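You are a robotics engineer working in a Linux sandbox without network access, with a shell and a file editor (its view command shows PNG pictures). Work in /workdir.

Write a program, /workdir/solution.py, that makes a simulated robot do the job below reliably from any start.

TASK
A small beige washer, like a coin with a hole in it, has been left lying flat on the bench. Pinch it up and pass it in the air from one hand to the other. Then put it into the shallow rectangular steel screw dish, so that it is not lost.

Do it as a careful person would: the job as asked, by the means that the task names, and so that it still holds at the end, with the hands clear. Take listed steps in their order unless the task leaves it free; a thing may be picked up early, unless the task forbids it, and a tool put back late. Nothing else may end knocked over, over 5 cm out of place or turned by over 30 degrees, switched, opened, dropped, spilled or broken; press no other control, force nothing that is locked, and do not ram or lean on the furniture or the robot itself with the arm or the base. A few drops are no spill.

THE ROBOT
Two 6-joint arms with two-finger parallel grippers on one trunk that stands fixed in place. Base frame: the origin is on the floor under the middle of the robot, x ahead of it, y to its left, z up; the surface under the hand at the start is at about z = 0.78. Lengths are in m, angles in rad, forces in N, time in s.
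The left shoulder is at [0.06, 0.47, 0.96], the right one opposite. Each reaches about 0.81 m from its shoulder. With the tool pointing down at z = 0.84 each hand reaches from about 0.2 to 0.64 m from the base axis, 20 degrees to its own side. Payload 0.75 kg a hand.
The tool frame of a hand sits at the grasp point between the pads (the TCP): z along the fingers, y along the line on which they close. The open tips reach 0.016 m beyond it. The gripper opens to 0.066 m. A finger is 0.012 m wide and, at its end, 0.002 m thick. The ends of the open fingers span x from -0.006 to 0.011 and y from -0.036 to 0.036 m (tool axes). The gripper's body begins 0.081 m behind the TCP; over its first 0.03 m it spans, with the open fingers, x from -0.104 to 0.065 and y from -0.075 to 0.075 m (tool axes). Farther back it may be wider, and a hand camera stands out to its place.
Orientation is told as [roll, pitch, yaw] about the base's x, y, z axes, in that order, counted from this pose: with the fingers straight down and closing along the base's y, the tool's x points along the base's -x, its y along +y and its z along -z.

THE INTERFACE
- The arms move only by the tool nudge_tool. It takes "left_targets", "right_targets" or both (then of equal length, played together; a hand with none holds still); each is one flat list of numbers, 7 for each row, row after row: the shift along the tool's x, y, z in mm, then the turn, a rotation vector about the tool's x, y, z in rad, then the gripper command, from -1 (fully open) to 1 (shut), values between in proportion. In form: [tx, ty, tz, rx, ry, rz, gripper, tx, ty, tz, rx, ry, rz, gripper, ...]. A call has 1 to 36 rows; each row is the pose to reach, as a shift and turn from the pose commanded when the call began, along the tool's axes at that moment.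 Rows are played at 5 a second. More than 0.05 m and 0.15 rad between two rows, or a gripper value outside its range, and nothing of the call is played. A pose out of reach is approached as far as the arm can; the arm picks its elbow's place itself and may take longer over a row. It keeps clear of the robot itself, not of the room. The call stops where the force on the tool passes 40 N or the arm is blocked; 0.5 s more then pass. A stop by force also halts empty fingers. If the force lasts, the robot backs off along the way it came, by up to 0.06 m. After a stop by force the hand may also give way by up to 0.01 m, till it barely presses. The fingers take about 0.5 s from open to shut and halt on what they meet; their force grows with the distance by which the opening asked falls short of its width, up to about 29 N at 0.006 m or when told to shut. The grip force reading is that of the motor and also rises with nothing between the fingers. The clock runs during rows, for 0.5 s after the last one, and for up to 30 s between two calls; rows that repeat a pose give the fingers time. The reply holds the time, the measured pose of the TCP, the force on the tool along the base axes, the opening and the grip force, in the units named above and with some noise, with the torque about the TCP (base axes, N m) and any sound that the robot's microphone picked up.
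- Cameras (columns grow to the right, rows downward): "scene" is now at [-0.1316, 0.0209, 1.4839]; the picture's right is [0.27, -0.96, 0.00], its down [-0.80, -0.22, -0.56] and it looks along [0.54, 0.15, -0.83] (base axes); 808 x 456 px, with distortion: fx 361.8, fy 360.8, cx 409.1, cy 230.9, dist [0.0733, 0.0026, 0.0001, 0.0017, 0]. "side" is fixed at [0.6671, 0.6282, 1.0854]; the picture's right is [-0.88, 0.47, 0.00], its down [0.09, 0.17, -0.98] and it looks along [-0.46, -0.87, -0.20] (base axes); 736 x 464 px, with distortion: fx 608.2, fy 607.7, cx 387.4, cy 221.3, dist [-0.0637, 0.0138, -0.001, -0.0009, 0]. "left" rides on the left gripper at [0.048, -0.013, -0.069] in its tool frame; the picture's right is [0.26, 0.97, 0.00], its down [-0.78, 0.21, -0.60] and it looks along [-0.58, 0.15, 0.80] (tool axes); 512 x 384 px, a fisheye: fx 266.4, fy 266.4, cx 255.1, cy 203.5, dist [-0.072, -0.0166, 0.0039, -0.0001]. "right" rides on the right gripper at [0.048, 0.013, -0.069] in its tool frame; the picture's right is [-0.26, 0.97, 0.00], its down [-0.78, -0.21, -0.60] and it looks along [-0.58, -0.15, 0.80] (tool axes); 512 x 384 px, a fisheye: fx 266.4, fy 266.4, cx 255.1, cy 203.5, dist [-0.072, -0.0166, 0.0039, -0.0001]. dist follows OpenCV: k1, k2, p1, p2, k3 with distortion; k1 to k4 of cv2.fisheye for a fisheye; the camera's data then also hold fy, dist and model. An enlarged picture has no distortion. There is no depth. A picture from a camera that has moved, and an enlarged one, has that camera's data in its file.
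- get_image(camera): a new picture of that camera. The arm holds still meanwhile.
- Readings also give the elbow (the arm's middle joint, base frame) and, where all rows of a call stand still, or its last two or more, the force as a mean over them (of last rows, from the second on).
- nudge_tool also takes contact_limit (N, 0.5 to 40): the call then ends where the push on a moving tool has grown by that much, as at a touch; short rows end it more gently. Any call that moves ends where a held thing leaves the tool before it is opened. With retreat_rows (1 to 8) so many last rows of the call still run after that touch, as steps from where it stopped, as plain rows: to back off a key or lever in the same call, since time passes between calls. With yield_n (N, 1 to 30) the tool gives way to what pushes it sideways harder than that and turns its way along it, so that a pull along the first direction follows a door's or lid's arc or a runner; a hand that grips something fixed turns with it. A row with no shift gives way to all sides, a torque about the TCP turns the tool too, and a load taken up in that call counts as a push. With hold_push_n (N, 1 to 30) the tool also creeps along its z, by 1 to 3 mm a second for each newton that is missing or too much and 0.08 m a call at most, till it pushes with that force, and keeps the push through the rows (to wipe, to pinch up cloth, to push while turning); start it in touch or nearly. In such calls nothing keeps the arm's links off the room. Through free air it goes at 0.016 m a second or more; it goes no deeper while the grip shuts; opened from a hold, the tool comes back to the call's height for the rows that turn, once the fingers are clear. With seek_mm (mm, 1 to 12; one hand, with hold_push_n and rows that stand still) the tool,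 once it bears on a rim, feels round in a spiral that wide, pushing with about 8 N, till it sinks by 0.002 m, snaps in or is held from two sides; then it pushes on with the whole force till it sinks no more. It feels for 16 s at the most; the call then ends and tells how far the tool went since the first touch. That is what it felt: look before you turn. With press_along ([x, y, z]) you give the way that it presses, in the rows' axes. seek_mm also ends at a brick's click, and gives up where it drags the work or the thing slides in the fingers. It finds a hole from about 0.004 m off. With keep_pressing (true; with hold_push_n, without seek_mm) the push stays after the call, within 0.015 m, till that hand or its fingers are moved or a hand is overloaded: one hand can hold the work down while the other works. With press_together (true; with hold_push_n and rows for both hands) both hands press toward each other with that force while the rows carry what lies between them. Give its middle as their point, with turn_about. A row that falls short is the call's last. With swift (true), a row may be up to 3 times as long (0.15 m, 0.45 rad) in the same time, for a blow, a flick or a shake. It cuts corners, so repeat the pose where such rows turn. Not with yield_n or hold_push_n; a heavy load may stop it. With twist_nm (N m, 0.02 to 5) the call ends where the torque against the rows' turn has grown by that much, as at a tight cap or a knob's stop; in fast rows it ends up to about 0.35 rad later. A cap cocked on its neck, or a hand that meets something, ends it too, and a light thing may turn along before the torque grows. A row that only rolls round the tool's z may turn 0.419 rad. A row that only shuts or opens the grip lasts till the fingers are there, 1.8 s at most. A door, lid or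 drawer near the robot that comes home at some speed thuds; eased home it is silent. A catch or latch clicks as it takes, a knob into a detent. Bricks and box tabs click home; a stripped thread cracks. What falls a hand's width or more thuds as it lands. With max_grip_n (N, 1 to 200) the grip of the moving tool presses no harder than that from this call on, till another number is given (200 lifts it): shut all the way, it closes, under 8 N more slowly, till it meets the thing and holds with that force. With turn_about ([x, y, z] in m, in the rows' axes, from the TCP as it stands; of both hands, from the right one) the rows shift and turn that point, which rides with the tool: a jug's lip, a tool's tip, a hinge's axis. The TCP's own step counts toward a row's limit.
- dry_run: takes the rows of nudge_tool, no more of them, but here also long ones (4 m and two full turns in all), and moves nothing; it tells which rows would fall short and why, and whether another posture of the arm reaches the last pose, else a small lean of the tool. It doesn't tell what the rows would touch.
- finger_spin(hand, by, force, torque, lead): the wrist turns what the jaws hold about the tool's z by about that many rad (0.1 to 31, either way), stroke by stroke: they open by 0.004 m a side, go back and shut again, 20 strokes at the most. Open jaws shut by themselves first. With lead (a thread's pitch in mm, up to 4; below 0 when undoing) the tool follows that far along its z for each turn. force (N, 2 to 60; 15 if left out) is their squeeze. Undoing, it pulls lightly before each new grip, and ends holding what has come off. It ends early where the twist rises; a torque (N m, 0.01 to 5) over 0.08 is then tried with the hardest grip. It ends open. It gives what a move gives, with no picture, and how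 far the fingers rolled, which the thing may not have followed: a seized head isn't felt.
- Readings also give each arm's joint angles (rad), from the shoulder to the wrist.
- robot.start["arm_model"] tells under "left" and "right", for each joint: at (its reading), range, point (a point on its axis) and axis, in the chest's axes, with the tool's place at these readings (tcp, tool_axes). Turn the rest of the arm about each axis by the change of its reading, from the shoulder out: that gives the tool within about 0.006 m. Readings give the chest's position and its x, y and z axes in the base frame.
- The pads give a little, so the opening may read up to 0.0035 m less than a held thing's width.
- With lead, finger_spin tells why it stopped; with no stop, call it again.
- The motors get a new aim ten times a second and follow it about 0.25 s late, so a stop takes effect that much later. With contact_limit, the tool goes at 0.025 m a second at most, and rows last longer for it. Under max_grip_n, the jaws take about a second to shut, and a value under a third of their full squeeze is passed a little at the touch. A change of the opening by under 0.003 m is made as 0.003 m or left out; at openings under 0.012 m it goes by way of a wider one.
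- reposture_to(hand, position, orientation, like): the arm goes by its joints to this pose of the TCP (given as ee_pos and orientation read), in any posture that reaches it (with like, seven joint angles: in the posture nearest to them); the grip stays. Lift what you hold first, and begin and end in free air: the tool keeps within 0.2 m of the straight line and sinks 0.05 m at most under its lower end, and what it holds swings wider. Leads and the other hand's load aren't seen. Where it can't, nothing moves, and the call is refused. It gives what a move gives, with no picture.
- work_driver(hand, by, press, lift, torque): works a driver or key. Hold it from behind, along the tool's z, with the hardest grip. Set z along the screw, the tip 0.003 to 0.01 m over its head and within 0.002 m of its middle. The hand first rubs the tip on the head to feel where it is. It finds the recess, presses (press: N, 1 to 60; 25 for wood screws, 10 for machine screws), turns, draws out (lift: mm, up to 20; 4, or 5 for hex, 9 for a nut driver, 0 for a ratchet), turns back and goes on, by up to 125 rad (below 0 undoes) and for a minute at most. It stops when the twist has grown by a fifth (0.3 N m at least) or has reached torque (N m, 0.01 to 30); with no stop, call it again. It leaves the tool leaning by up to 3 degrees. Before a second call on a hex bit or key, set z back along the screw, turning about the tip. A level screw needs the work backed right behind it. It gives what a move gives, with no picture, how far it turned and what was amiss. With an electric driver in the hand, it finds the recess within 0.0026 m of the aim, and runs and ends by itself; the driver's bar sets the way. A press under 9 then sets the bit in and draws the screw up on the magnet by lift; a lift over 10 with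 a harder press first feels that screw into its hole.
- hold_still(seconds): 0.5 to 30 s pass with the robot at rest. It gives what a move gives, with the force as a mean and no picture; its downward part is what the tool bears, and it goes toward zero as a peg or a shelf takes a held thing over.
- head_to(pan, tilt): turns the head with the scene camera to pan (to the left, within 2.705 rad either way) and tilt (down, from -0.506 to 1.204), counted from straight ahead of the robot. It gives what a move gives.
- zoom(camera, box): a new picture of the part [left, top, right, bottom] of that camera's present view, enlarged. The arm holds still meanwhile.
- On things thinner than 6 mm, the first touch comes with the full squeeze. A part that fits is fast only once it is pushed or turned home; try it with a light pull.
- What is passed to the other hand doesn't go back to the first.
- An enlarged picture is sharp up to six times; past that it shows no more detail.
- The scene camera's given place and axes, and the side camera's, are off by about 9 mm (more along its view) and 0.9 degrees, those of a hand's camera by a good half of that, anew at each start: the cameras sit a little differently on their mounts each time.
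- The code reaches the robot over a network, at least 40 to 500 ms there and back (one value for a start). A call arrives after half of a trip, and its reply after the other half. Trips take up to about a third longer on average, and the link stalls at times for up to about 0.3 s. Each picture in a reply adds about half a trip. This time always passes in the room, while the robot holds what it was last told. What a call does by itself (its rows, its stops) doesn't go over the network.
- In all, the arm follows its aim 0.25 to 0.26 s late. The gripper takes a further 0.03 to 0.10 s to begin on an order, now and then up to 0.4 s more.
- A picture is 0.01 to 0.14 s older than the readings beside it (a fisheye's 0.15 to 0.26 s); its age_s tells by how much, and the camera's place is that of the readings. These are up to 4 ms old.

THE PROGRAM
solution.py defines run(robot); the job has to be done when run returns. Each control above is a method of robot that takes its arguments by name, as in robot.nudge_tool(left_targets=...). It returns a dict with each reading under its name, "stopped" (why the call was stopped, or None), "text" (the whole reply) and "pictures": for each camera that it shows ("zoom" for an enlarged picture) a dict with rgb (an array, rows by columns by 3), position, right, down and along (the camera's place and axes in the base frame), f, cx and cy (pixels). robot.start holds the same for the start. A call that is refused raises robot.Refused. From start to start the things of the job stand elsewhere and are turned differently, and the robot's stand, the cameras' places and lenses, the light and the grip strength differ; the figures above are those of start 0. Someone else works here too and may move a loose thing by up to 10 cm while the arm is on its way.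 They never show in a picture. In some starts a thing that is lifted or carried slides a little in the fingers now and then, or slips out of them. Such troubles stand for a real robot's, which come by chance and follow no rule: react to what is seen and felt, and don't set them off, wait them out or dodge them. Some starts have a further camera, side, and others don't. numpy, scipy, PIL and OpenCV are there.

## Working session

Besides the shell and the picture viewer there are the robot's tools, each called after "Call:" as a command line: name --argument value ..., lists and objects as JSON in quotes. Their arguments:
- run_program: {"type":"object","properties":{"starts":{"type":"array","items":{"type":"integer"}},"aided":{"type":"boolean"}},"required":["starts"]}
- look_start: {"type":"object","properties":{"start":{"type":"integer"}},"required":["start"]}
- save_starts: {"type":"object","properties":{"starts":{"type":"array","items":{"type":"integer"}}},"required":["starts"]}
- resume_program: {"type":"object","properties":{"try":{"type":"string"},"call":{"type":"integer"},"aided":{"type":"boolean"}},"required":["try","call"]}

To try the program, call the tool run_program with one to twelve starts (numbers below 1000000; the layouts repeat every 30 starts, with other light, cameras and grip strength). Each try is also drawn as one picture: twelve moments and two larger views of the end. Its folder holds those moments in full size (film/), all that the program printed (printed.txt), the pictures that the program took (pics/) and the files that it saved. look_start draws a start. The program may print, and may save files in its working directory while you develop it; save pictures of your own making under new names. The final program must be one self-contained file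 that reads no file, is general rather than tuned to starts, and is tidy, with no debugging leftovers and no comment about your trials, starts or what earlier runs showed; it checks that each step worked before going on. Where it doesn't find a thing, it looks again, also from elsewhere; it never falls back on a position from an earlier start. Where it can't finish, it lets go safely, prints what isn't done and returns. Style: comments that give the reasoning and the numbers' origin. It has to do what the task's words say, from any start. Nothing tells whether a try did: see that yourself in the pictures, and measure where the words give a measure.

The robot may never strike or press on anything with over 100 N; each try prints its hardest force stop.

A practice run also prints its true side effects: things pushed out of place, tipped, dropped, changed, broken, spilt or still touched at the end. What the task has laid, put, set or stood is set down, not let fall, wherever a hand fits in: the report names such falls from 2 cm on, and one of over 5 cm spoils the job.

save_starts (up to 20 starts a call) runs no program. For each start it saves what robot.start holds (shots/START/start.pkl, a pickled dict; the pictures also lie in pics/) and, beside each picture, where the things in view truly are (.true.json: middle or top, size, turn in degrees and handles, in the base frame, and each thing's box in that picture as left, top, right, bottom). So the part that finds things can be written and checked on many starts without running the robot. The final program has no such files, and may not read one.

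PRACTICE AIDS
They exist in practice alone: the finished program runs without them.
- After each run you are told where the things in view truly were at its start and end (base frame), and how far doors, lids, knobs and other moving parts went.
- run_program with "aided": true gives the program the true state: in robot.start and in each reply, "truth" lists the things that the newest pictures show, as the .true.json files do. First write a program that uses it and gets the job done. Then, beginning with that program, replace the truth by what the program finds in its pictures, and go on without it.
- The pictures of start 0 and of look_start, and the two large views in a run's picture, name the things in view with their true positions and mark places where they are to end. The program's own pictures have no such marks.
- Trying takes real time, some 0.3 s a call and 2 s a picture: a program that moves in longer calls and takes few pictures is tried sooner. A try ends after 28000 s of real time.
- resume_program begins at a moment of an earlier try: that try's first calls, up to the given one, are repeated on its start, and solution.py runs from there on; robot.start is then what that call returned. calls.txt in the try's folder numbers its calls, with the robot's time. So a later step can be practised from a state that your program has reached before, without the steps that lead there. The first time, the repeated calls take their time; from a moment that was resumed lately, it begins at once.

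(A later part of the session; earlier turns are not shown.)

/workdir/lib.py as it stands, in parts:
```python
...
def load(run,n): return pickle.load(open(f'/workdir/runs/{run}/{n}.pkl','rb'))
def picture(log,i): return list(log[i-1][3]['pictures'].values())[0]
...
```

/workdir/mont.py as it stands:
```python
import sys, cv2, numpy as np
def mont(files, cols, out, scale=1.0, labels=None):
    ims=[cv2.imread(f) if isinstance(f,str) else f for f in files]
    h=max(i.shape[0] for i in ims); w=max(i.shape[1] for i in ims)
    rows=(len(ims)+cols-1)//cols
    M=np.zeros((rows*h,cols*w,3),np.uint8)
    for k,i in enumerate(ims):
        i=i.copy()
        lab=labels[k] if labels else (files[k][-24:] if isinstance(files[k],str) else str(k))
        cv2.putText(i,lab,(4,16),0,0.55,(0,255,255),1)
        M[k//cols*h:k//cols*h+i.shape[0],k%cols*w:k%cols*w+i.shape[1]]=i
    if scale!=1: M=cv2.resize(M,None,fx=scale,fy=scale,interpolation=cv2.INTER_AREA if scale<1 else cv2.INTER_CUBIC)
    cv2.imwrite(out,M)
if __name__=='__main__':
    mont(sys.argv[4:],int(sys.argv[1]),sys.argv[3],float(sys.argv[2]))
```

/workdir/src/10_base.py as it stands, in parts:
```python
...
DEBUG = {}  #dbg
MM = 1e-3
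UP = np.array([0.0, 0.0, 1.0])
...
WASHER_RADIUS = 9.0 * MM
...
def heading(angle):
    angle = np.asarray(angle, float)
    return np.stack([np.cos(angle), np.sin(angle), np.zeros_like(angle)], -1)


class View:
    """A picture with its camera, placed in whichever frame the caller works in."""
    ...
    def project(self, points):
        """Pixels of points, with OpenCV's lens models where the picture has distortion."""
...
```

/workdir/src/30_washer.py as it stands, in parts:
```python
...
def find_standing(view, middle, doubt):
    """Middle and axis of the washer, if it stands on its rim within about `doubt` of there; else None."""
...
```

```bash
cd /workdir; for r in 024_start0 024_start12; do grep -E "standing|beside|STOP|SETBACK" runs/$r/dbg.txt | cut -c1-110 | head -24; done; sed -n '/standing/,/STOP/p' runs/024_start0/dbg.txt | grep move | cut -c1-150 | tail -12; cat > showstand.py <<'E'
from lib import *
ims=[];lab=[]
for run in sys.argv[1:]:
    L=load(run,'log')
    for n,k,a in load(run,'cases'):
        if k=='standing':
            v=View(picture(L,n),a[0],a[1]); t=time.time(); find_standing(v,a[2],a[3]); t=time.time()-t
            m,ang,s=DEBUG['standing']; im=np.ascontiguousarray(v.picture['rgb'][...,::-1]).copy()
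            t_=np.linspace(0,6.28,30)[:,None]
            for sd,col in((-1,(0,0,255)),(1,(255,0,0))):
                for p in v.project(m+WASHER_RADIUS*(np.cos(t_)*heading(ang+np.pi/2)+np.sin(t_)*UP)+sd*1.5*MM*heading(ang)): cv2.circle(im,tuple(int(x) for x in np.round(np.clip(p,-9,2000))),1,col,-1)
            ims.append(cv2.resize(im,(300,300),interpolation=cv2.INTER_AREA)); lab.append('%s %d %.2f %.1fs'%(run[-4:],n,s,t))
mont(ims,5,'v/a.png',1,lab)
E
python3 showstand.py 024_start0 024_start12
```

```text
[39] SETBACK drop left [0.38 0.08 1.06]
[46]    standing 0.4491 [362.  97. 789.] -85.94
[46]    standing 0.5201 [360.94  96.76 765.73] -83.08
[48]    standing 0.544 [372.94  98.76 765.73] -71.62
[48]    standing 0.6332 [377.78 100.23 749.5 ] -74.48
[50]    standing 0.2684 [377.78 102.23 749.5 ] -71.62
[50]    standing 0.343 [379.16 103.18 747.28] -65.89
[51] STOP stopped in row 3 (left hand): the force on the tool passed its limit at 47 N (the readings are from 
[51] SETBACK the left arm didn't finish its move (stopped in row 3 (left hand): the force on the tool passed i
[61] SETBACK the washer doesn't lie flat
[70] SETBACK the washer doesn't lie flat
[83] SETBACK the washer doesn't lie flat
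[94] SETBACK the washer doesn't lie flat
[117] SETBACK the washer doesn't lie flat
[138] SETBACK the washer is no longer where it was
[156] SETBACK no hand can get at the washer
[39] SETBACK drop right [0.36 0.12 1.06]
[46]    standing 0.2958 [371. 142. 789.] -28.65
[46]    standing 0.3403 [370.82 147.68 812.62] -31.51
[48]    standing 0.3302 [370.82 147.68 812.62] -42.97
[48]    standing 0.3666 [364.43 145.01 831.17] -42.97
[50]    standing 0.3258 [356.43 139.01 831.17] -42.97
[50]    standing 0.3941 [354.51 136.51 833.42] -37.24
[64] beside [ 35.43  -6.01 -45.42]
[67] SETBACK the washer stood on its rim, and has been pushed over
[89] SETBACK the washer is no longer where it was
[110] SETBACK the washer is no longer where it was
[131]    standing 0.2349 [353. 110. 789.] 0
[131]    standing 0.2936 [350.91 110.32 772.96] -5.73
[133]    standing 0.3113 [364.91 118.32 772.96] -14.32
[133]    standing 0.4075 [369.16 117.14 757.39] -14.32
[135]    standing 0.2201 [371.16 111.14 757.39] -14.32
[135]    standing 0.31 [369.04 112.65 761.95] -11.46
[139] beside [ 9.9   7.77 28.05]
[142] SETBACK the washer stood on its rim, and has been pushed over
[150]    standing 0.3579 [519. 256. 789.] -57.3
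[150]    standing 0.4619 [516.98 254.71 785.14] -60.16
[152]    standing 0.3288 [512.98 254.71 785.14] -42.97
[152]    standing 0.4229 [513.11 253.84 794.16] -45.84
[154]    standing 0.3393 [515.11 251.84 794.16] -57.3
[47]   move left err mrad [-2.548 11.383 -1.792 -1.621  0.13   2.244] tip [ 0.682  1.705 -5.163] F [13.2, -16.3, -4.2]
[49]   move left err mrad [  2.791 -16.685  -6.594   2.047  28.185  -6.633] tip [-1.493 -0.57   9.696] F [-10.9, 8.1, 21.7]
```

View /workdir/v/a.png

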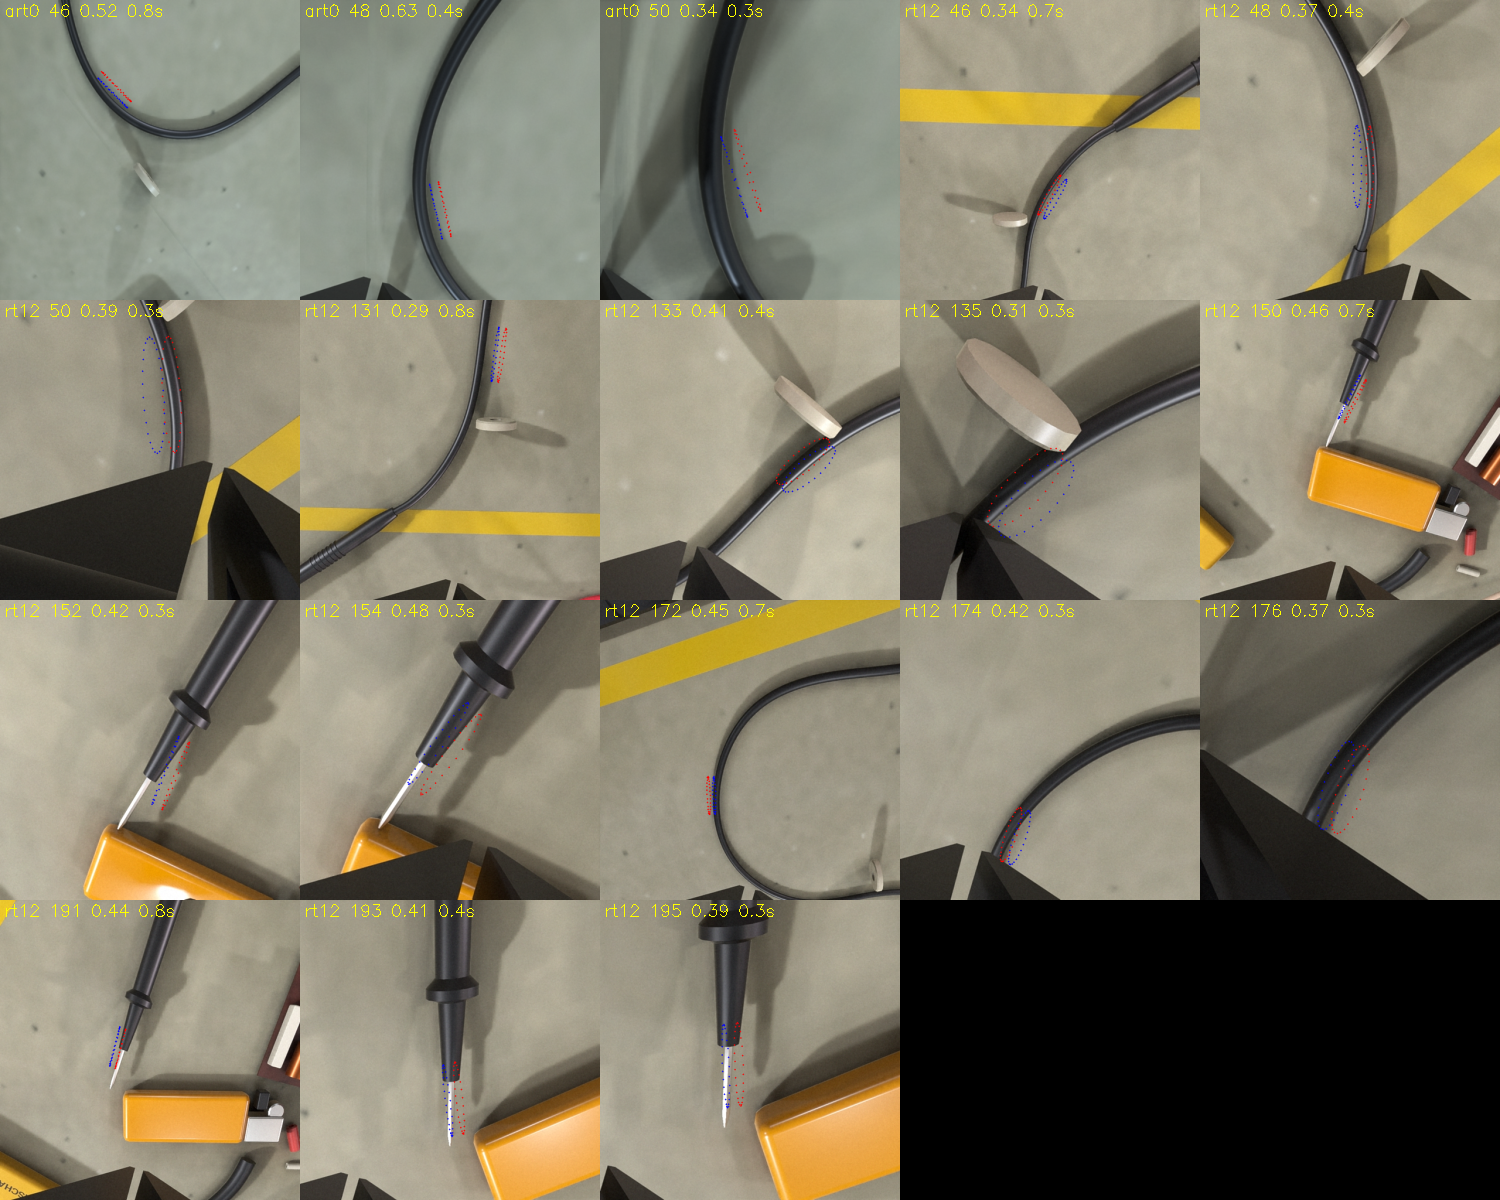

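```bash
cd /workdir; ls; wc -l src/*; cat build.sh; cat src/10_base.py
```

```text
a1.py
a10.py
a11.py
a2.py
a3.py
a4.py
a5.py
a6.py
a7.py
a8.py
a9.py
brief.sh
build.sh
camX.pkl
dev.py
dishes.pkl
e1.py
e2.py
e3.py
e4.py
ed.py
kin.py
ld.py
lib.py
m1.py
mk_surveys.py
mont.py
pics
plan_slope.py
runs
scen.py
scen2.py
sheet.py
shots
show.py
showdish.py
showstand.py
solution.py
src
src_v1
src_v2
src_v3
src_v4
src_v5
src_v6
start0
summ.py
surveys.pkl
t1.py
t_col.py
t_col2.py
t_col3.py
t_col4.py
t_col5.py
t_col6.py
t_conf.py
t_dish.py
t_dish2.py
t_dish3.py
t_edge0.py
t_edge1.py
t_edge2.py
t_env.py
t_fit.py
t_glare.py
t_glare2.py
t_kin.py
t_meet.py
t_meet2.py
t_meet3.py
t_near.py
t_obs.py
t_plan.py
t_right.py
t_ring.py
t_slip.py
t_slip2.py
t_surv.py
t_tips.py
tr.py
v
vis0.py
xlib.py
  182 src/10_base.py
   74 src/20_tips.py
  204 src/30_washer.py
  113 src/40_dish.py
  274 src/50_hand.py
  184 src/60_plan.py
  477 src/70_job.py
 1508 total
#!/bin/bash
# build.sh [final]
cd /workdir
if [ "$1" = final ]; then cat src/[0-9]*.py | grep -v '#dbg$' > solution.py; else cat src/[0-9]*.py dev.py > solution.py; fi
python3 -c "import ast;ast.parse(open('solution.py').read())" && wc -l solution.py
from contextlib import suppress
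from itertools import chain, product

import cv2
import numpy as np
from scipy import ndimage
from scipy.optimize import least_squares
from scipy.signal import fftconvolve
from scipy.spatial.distance import cdist
from scipy.spatial.transform import Rotation

DEBUG = {}  #dbg
MM = 1e-3
UP = np.array([0.0, 0.0, 1.0])
SIDE = {"left": 1.0, "right": -1.0}

# ---- The robot (task sheet; finger outline measured in enlarged pictures) ----
BENCH_Z = 0.78
FULL_OPENING = 66 * MM
FINGERS_DOWN = np.diag([-1.0, 1.0, -1.0])   # the tool's axes at roll = pitch = yaw = 0
TIP = np.array([2.5, 0.0, 16.0]) * MM       # midway between the fingers' ends, tool axes
TIP_HALF_WIDTH = 5.0 * MM                   # a finger ends in a flat edge 10 mm long ...
TIP_THICKNESS = 1.6 * MM                    # ... and this thick

# ---- The things (measured in enlarged pictures) ----
WASHER_RADIUS = 9.0 * MM
WASHER_THICKNESS = 3.0 * MM
HOLE_RADIUS = 2.88 * MM
# The edges round its rim, each as mean radius and depth behind the face that is looked at.
# One face is chamfered and shows the hole; the other looks like a plain disc.
HOLED_FACE = np.array([[8.23, 0.0], [8.885, 0.65]]) * MM
PLAIN_FACE = np.array([[8.885, 0.0], [8.885, 2.35]]) * MM
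DISH_SIZE = np.array([100.0, 70.0]) * MM    # over the rim
DISH_CORNER = 11 * MM
DISH_HEIGHT = 14 * MM
DISH_FLOOR = 3 * MM                         # of the floor above the bench

# The part of the bench that either hand can reach.
SEARCH_MIDDLE = np.array([0.45, 0.0, BENCH_Z])
SEARCH_HALF_SIZE = np.array([0.24, 0.34])

FIRST_LOOK = 110 * MM       # clear of things even if the head's estimate is 35 mm out
STAND_OFF = 70 * MM         # the same for the hands, each of which may be 25 mm out
PICKING_OPENING = 31 * MM   # 6.5 mm to spare on either side
TAKING_OPENING = 40 * MM    # passes outside the giving fingers, wherever they are
TAKING_DEPTH = 7.5 * MM     # of the washer's near face behind the taking fingertips


class Setback(Exception):
    """A step didn't work; the text tells why."""


# --------------------------------------------------------------------------
# Geometry and cameras
# --------------------------------------------------------------------------

def unit(v):
    v = np.asarray(v, float)
    return v / np.linalg.norm(v, axis=-1, keepdims=True)


def turn(rotvec):
    return cv2.Rodrigues(np.asarray(rotvec, float))[0]


def rotvec_of(R):
    return Rotation.from_matrix(R).as_rotvec()


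def turn_between(a, b):
    """The smallest rotation that takes direction a to direction b."""
    axis = np.cross(a, b)
    sine = np.linalg.norm(axis)
    return turn(axis / max(sine, 1e-12) * np.arctan2(sine, a @ b))


def frame(z, x):
    """Axes (as columns) with this z, and with x as near to the given one as can be."""
    z = unit(z)
    x = unit(x - z * (z @ x))
    return np.column_stack([x, np.cross(z, x), z])


def heading(angle):
    angle = np.asarray(angle, float)
    return np.stack([np.cos(angle), np.sin(angle), np.zeros_like(angle)], -1)


class View:
    """A picture with its camera, placed in whichever frame the caller works in."""

    def __init__(self, picture, position=None, axes=None):
        self.picture = picture
        self.rgb = np.asarray(picture["rgb"], np.float32)
        self.size = np.array(self.rgb.shape[1::-1])
        self.focal = np.array([picture["f"], picture.get("fy", picture["f"])])
        self.centre = np.array([picture["cx"], picture["cy"]])
        if position is None:
            position = picture["position"]
            axes = frame(picture["along"], np.asarray(picture["right"], float))
        self.position, self.axes = np.asarray(position, float), axes

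    def placed(self, position, axes):
        return View(self.picture, position, axes)

    def project(self, points):
        """Pixels of points, with OpenCV's lens models where the picture has distortion."""
        seen = (points - self.position) @ self.axes
        xy = seen[..., :2] / np.maximum(seen[..., 2:], 1e-4)
        k = self.picture.get("dist")
        if k is not None:
            r2 = np.sum(xy ** 2, -1, keepdims=True) + 1e-12
            if self.picture.get("model") == "fisheye":
                angle = np.arctan(np.sqrt(r2))
                xy = xy * angle / np.sqrt(r2) * np.polyval([*k[::-1], 1.0], angle ** 2)
            else:   # the tangential terms are under half a pixel
                xy = xy * np.polyval([k[4], k[1], k[0], 1.0], r2)
        return xy * self.focal + self.centre

    def shows(self, pixels, margin=1):
        return np.all((pixels >= margin) & (pixels < self.size - 1 - margin), -1)

    def smoothed(self, sigma):
        return cv2.GaussianBlur(self.rgb, (0, 0), sigma)


def sample(image, pixels):
    """The image's values at pixels of any shape."""
    at = [pixels[..., 1], pixels[..., 0]]
    if image.ndim == 2:
        return ndimage.map_coordinates(image, at, order=1, mode="nearest")
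    return np.stack([sample(image[..., c], pixels) for c in range(image.shape[2])], -1)


class Plan:
    """A view redrawn square-on to a plane, so that things there have their true size and shape."""

    def __init__(self, view, middle, axes, half_size, pitch):
        self.axes, self.pitch = axes, pitch
        half = np.round(np.broadcast_to(half_size, 2) / pitch).astype(int)
        self.origin = middle - axes[:, :2] @ half * pitch
        columns, rows = np.meshgrid(np.arange(2 * half[0] + 1), np.arange(2 * half[1] + 1))
        pixels = view.project(self.point(np.stack([columns, rows], -1))).astype(np.float32)
        self.valid = view.shows(pixels)
        # Smooth as much as the redrawing shrinks, so that grain averages out.
        shrink = pitch * view.focal[0] / np.linalg.norm(middle - view.position)
        self.rgb = cv2.remap(view.smoothed(max(0.4, 0.4 * shrink)), pixels, None,
                             cv2.INTER_LINEAR, borderMode=cv2.BORDER_REPLICATE)
        self.grey = self.rgb.mean(-1)

    def point(self, cells):
        return self.origin + np.asarray(cells) * self.pitch @ self.axes[:, :2].T

    def cell(self, points):
        return (points - self.origin) @ self.axes[:, :2] / self.pitch


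def against_bench(rgb, valid=True):
    """Brightness, lack of green, and blue over red, as logarithms of their ratios to the bench's.

    The bench is olive and fills most of a view. Shadows and the camera's colour cast
    hardly change the last two.
    """
    log = np.log(rgb + 10)
    channels = log.mean(-1), log @ np.float32([0.5, -1, 0.5]), log[..., 2] - log[..., 0]
    lit = valid & (channels[0] >= np.median(channels[0][valid]))
    return [channel - np.median(channel[lit]) for channel in channels]


def peaks(score, spacing, count):
    """Cells (column, row) of the highest local maxima, best first."""
    rows, columns = np.nonzero((score == ndimage.maximum_filter(score, spacing)) & (score > 0))
    best = np.argsort(-score[rows, columns])[:count]
    return np.column_stack([columns[best], rows[best]])


def peak_position(values, index):
    """Where each row's peak at index lies between the samples, by a parabola."""
    index = np.clip(index, 1, values.shape[1] - 2)
    before, at, after = (values[np.arange(len(index)), index + i] for i in (-1, 0, 1))
    return index + np.clip(0.5 * (before - after) / np.minimum(before - 2 * at + after, -1e-9), -1, 1)
```

```bash
cd /workdir; cat src/30_washer.py
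```

```text
# --------------------------------------------------------------------------
# Seeing the washer
# --------------------------------------------------------------------------

def axes_about(normal):
    return frame(normal, np.eye(3)[np.argmin(np.abs(normal))])


def edge_directions(image, valid, sigma, grain):
    """Edges as complex numbers at twice their angle, of length 1 where they exceed `grain` medians.

    Their strength is left out, as the washer is hardly brighter than the bench and shadows cross it.
    """
    down, right = np.gradient(cv2.GaussianBlur(image, (0, 0), sigma))
    slope = right + 1j * down
    return slope ** 2 / (np.abs(slope) ** 2 + (grain * np.median(np.abs(slope[valid])) + 1e-3) ** 2) * valid


def ring_kernel(radius):
    """Weights along a circle (radius in cells) that add up to 1, and each one's angle."""
    offsets = np.arange(-int(radius) - 3, int(radius) + 4)
    spokes = offsets + 1j * offsets[:, None]
    ring = np.exp(-(np.abs(spokes) - radius) ** 2)
    return ring / ring.sum(), np.angle(spokes)


def roundness(edges, radius):
    """For each cell, the share of a circle round it that edges run along."""
    ring, angle = ring_kernel(radius)
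    return fftconvolve(edges, ring * np.exp(-2j * angle), "same").real


def washer_candidates(view):
    """Places on the bench that look like the washer: score, middle of the underside, hole showing.

    The score is about 1 for the plain face and 1.6 for the holed one.
    """
    plan = Plan(view, SEARCH_MIDDLE + WASHER_THICKNESS * UP, np.eye(3), SEARCH_HALF_SIZE, 0.8 * MM)
    brightness, tint, _ = against_bench(plan.rgb, plan.valid)
    bright_edges, tint_edges = edge_directions(brightness, plan.valid, 0.7, 4), edge_directions(tint, plan.valid, 1.5, 2)
    rim = 8.6 * MM / plan.pitch   # between the chamfer's two edges
    hole = roundness(bright_edges, HOLE_RADIUS / plan.pitch)
    score = roundness(bright_edges, rim) + roundness(tint_edges, rim) + 0.5 * np.maximum(hole, 0)
    # Its face has to be beige (a tint of 0.02) all round, which rules out knobs, plugs and loops of lead.
    beige = np.exp(-((tint - 0.02) / 0.06) ** 2 - (brightness / 1.2) ** 2) * plan.valid
    score *= fftconvolve(beige, ring_kernel(0.65 * rim)[0], "same")
    return [(score[row, column], plan.point([column, row]) - WASHER_THICKNESS * UP, hole[row, column] > 0.4)
            for column, row in peaks(score, int(2 * rim), 4)]


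def circle_guesses(view, centre, normal, radii, doubt):
    """Places within about `doubt` of the centre where edges run along circles of these radii, best first."""
    plan = Plan(view, centre, axes_about(normal), WASHER_RADIUS + 2 * MM + 1.3 * doubt, 0.3 * MM)
    edges = edge_directions(plan.grey, plan.valid, 0.7, 4)
    most = doubt / np.linalg.norm(centre - view.position)
    scales = np.linspace(1 - most, 1 + most, 2 * int(most / 0.025) + 3)
    scores = np.array([sum(roundness(edges, scale * radius / plan.pitch) for radius in radii) for scale in scales])
    dbg('   guess', scores.max() / len(radii))  #dbg
    return [view.position + (plan.point([column, row]) - view.position) / scales[scores[:, row, column].argmax()]
            for column, row in peaks(scores.max(0), int(WASHER_RADIUS / plan.pitch), 2)]


def spoke_edges(view, image, centre, normal, holed):
    """Rays through the edges that 72 spokes from the centre cross: the hole's, and the rim's."""
    radii = np.arange(1.5, 11.0, 0.04) * MM
    spokes = heading(np.arange(72) * np.pi / 36) @ axes_about(normal).T
    profiles = sample(image, view.project(centre + spokes[:, None] * radii[:, None]))
    change = np.linalg.norm(np.gradient(profiles, axis=1), axis=2)
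    grain = np.median(change[:, (radii > 4.5 * MM) & (radii < 6.8 * MM)])
    sharp = ndimage.white_tophat(change, size=(1, 17))   # most shadows have soft edges
    edge = (change == ndimage.maximum_filter1d(change, 7, axis=1)) & (sharp > 3.5 * grain)
    edge[:, [0, -1]] = False
    in_hole = change * (radii < 4.5 * MM)
    hole = edge & (in_hole > 0.4 * in_hole.max(1, keepdims=True)) & holed
    # The face is even, so its rim is the first edge on the way out (a chamfer has two);
    # what lies beyond may be anything, such as the wires of the fan's grille.
    rim = edge & (radii > 6.8 * MM)
    rim &= np.cumsum(rim, 1) <= 1 + holed
    rays = []
    for chosen in (hole, rim):
        spoke, index = np.nonzero(chosen)
        radius = np.interp(peak_position(change[spoke], index), np.arange(len(radii)), radii)
        rays.append(centre + spokes[spoke] * radius[:, None] - view.position)
    return rays


def fit_washer(view, centre, normal, holed, slack):
    """Fits the washer's face to edges within `slack` mm of a guess: how many fit, its centre and its normal.

    The ring's size tells its distance to about 0.5 mm, and its ellipse the normal to a degree.
    """
    circles = HOLED_FACE if holed else PLAIN_FACE
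    distance = np.linalg.norm(centre - view.position)
    image = view.smoothed(max(0.7, 0.08 * MM * view.focal[0] / distance))
    across = axes_about(normal)[:, :2]

    def pose(x):
        return centre + x[:3] * MM, unit(normal + across @ x[3:])

    def off_circle(x, rays, radius, depth):
        c, n = pose(x)
        c = c - view.position - depth * n
        reach = np.linalg.norm(rays * (c @ n / (rays @ n))[:, None] - c, axis=1)
        # Reckoned at the guess's distance, or a nearer ring would always fit better.
        return (reach - radius) * distance / np.linalg.norm(c)

    def misfits(x):
        face, behind = (off_circle(x, rim, *circle) for circle in circles)
        shows = (face > 0) & (np.abs(behind) < face)   # the edge behind only shows outside the face
        return off_circle(x, hole, HOLE_RADIUS, 0.0), np.where(shows, behind, face)

    # Each stage: how far off (mm) edges of the hole and of the rim still count, and how far the
    # normal may stray. The hole's strong edge comes first; it tells the chamfer's two apart.
    if holed:
        stages = [(0.3 * slack, 100, 0.012), (0.05, 100, 0.012)]
    else:
        stages = [(100, slack, 0.02), (100, 0.4, 0.03), (100, 0.15, 0.04)]
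    stages += [(0.05, 0.15, 0.06), (0.05, 0.08, 0.06)]
    x = np.zeros(5)
    for hole_slack, rim_slack, lean in stages:
        hole, rim = spoke_edges(view, image, *pose(x), holed)
        # Pads that sink into the rim, and their shadows, leave edges inside the true one.
        rim = rim[misfits(x)[1] > -1.2 * rim_slack * MM - 0.05 * MM]

        def residuals(x):
            on_hole, on_rim = misfits(x)
            return np.r_[on_hole / (hole_slack * MM), on_rim / (rim_slack * MM), x[:3] / 5, x[3:] / lean]

        x = least_squares(residuals, x, loss="cauchy", x_scale="jac").x
    on_hole, on_rim = (np.sum(np.abs(misfit) < 0.12 * MM) for misfit in misfits(x))
    dbg('   fit', on_hole, on_rim, x)  #dbg
    DEBUG.setdefault('fits', {})[tuple(pose(x)[0])] = dict(pose=pose(x), rays=(hole[:len(hole) * holed], rim), mis=misfits(x), n=(on_hole, on_rim))  #dbg
    DEBUG.update(DEBUG['fits'][tuple(pose(x)[0])])  #dbg
    return on_rim * (on_hole >= 30 * holed), *pose(x)


def find_washer(view, centre, normals, doubt, holed):
    """Centre and normal of the washer's face, if it's within about `doubt` of where it's expected; else None.

    Of the 72 spokes, 36 to 70 fit on the washer, as fingers hide some, and under 25 on other things.
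    """
    radii = [HOLED_FACE[0, 0], HOLE_RADIUS] if holed else [PLAIN_FACE[0, 0]]
    most, best = 33, None
    for normal in normals:
        for guess, slack in product(circle_guesses(view, centre, normal, radii, doubt), (1.0, 2.0)):
            count, *fit = fit_washer(view, guess, normal, holed, slack)
            if count > most and np.linalg.norm(fit[0] - centre) < 2 * doubt + 3 * MM:
                most, best = count, fit
        if most >= 48:
            break
    if best: DEBUG.update(DEBUG['fits'][tuple(best[0])])  #dbg
    DEBUG['fits'] = {}  #dbg
    return best


def newcomers(before, now):
    """Places where a head view shows detail that an earlier one doesn't: strength in grains, and place.

    That finds the washer in any attitude. One on its rim gives 9 and more, all else under 6.
    """
    plans = [Plan(view, SEARCH_MIDDLE + WASHER_RADIUS * UP, np.eye(3), SEARCH_HALF_SIZE, MM) for view in (before, now)]
    # The arms' shadows shift a little too, but are soft.
    old, new = (cv2.GaussianBlur(plan.grey, (0, 0), 1) - cv2.GaussianBlur(plan.grey, (0, 0), 3) for plan in plans)
    plan = plans[1]
    lit = cv2.medianBlur(np.uint8(plan.grey), 31) > 0.5 * np.median(plan.grey)   # glints on the fan come and go
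    gain = np.minimum(np.abs(new - old), np.abs(new)) ** 2 * (np.abs(new) > np.abs(old)) * (plan.valid & lit)
    gain = cv2.GaussianBlur(gain, (0, 0), 4)
    return [(np.sqrt(gain[row, column] / np.median(gain)), plan.point([column, row]) - WASHER_RADIUS * UP)
            for column, row in peaks(gain, 60, 3)]


def find_standing(view, middle, doubt):
    """Middle and axis of the washer, if it stands on its rim within about `doubt` of there; else None."""
    distance = np.linalg.norm(middle - view.position)
    millimetre = MM * view.focal[0] / distance   # in pixels
    brightness, _, blue = against_bench(view.smoothed(0.25 * millimetre))
    edges = edge_directions(brightness, True, 0.1 * millimetre, 4)
    # The top of its rim is light, unlike a lead or a shadow, and neither steel nor yellow tape.
    beige = np.clip(4 * brightness + 1.5, 0, 1) * np.exp(-(blue / 0.12) ** 2)
    around = np.linspace(0, 2 * np.pi, 24, endpoint=False)[:, None]

    def scores(middles, angle, field):
        along, axis = heading(angle + np.pi / 2), heading(angle)
        spokes = np.cos(around) * along + np.sin(around) * UP
        rim = middles[:, None] + WASHER_RADIUS * spokes
        faces = np.stack([rim + side * WASHER_THICKNESS / 2 * axis for side in (-1, 1)])
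        pixels, normals = outline_in(view, faces, np.cross(axis, spokes))
        fit = (sample(field, pixels) * (normals @ [1, -1j]) ** 2).real.mean((0, 2))
        return fit * sample(beige, view.project(rim[:, 3:10])).mean(1)

    angle, sight = 0.0, unit(middle - view.position)
    # Each stage: span and step of the place, of the heading and along the line of sight.
    for place, turned, depth in (((doubt, 2 * MM), (1.5, 0.25), (0, 1)), ((2 * MM, 0.5 * MM), (0.2, 0.05), (0.12 * distance, 0.02 * distance))):
        across, angles, depths = (np.arange(-span, span + step / 2, step) for span, step in (place, turned, depth))
        middles = middle + np.array([[x, y, 0] + along * sight for x, y, along in product(across, across, depths)])
        field = ndimage.gaussian_filter(edges, 0.4 * place[1] / MM * millimetre)
        table = np.array([scores(middles, angle + each, field) for each in angles])
        row, column = np.unravel_index(table.argmax(), table.shape)
        angle, middle = angle + angles[row], middles[column]
        sight = unit(middle - view.position)
        dbg('   standing', table.max(), middle * 1e3, np.degrees(angle))  #dbg
    DEBUG['standing'] = middle, angle, table.max()  #dbg
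    return (middle, heading(angle)) if table.max() > 0.15 else None
```

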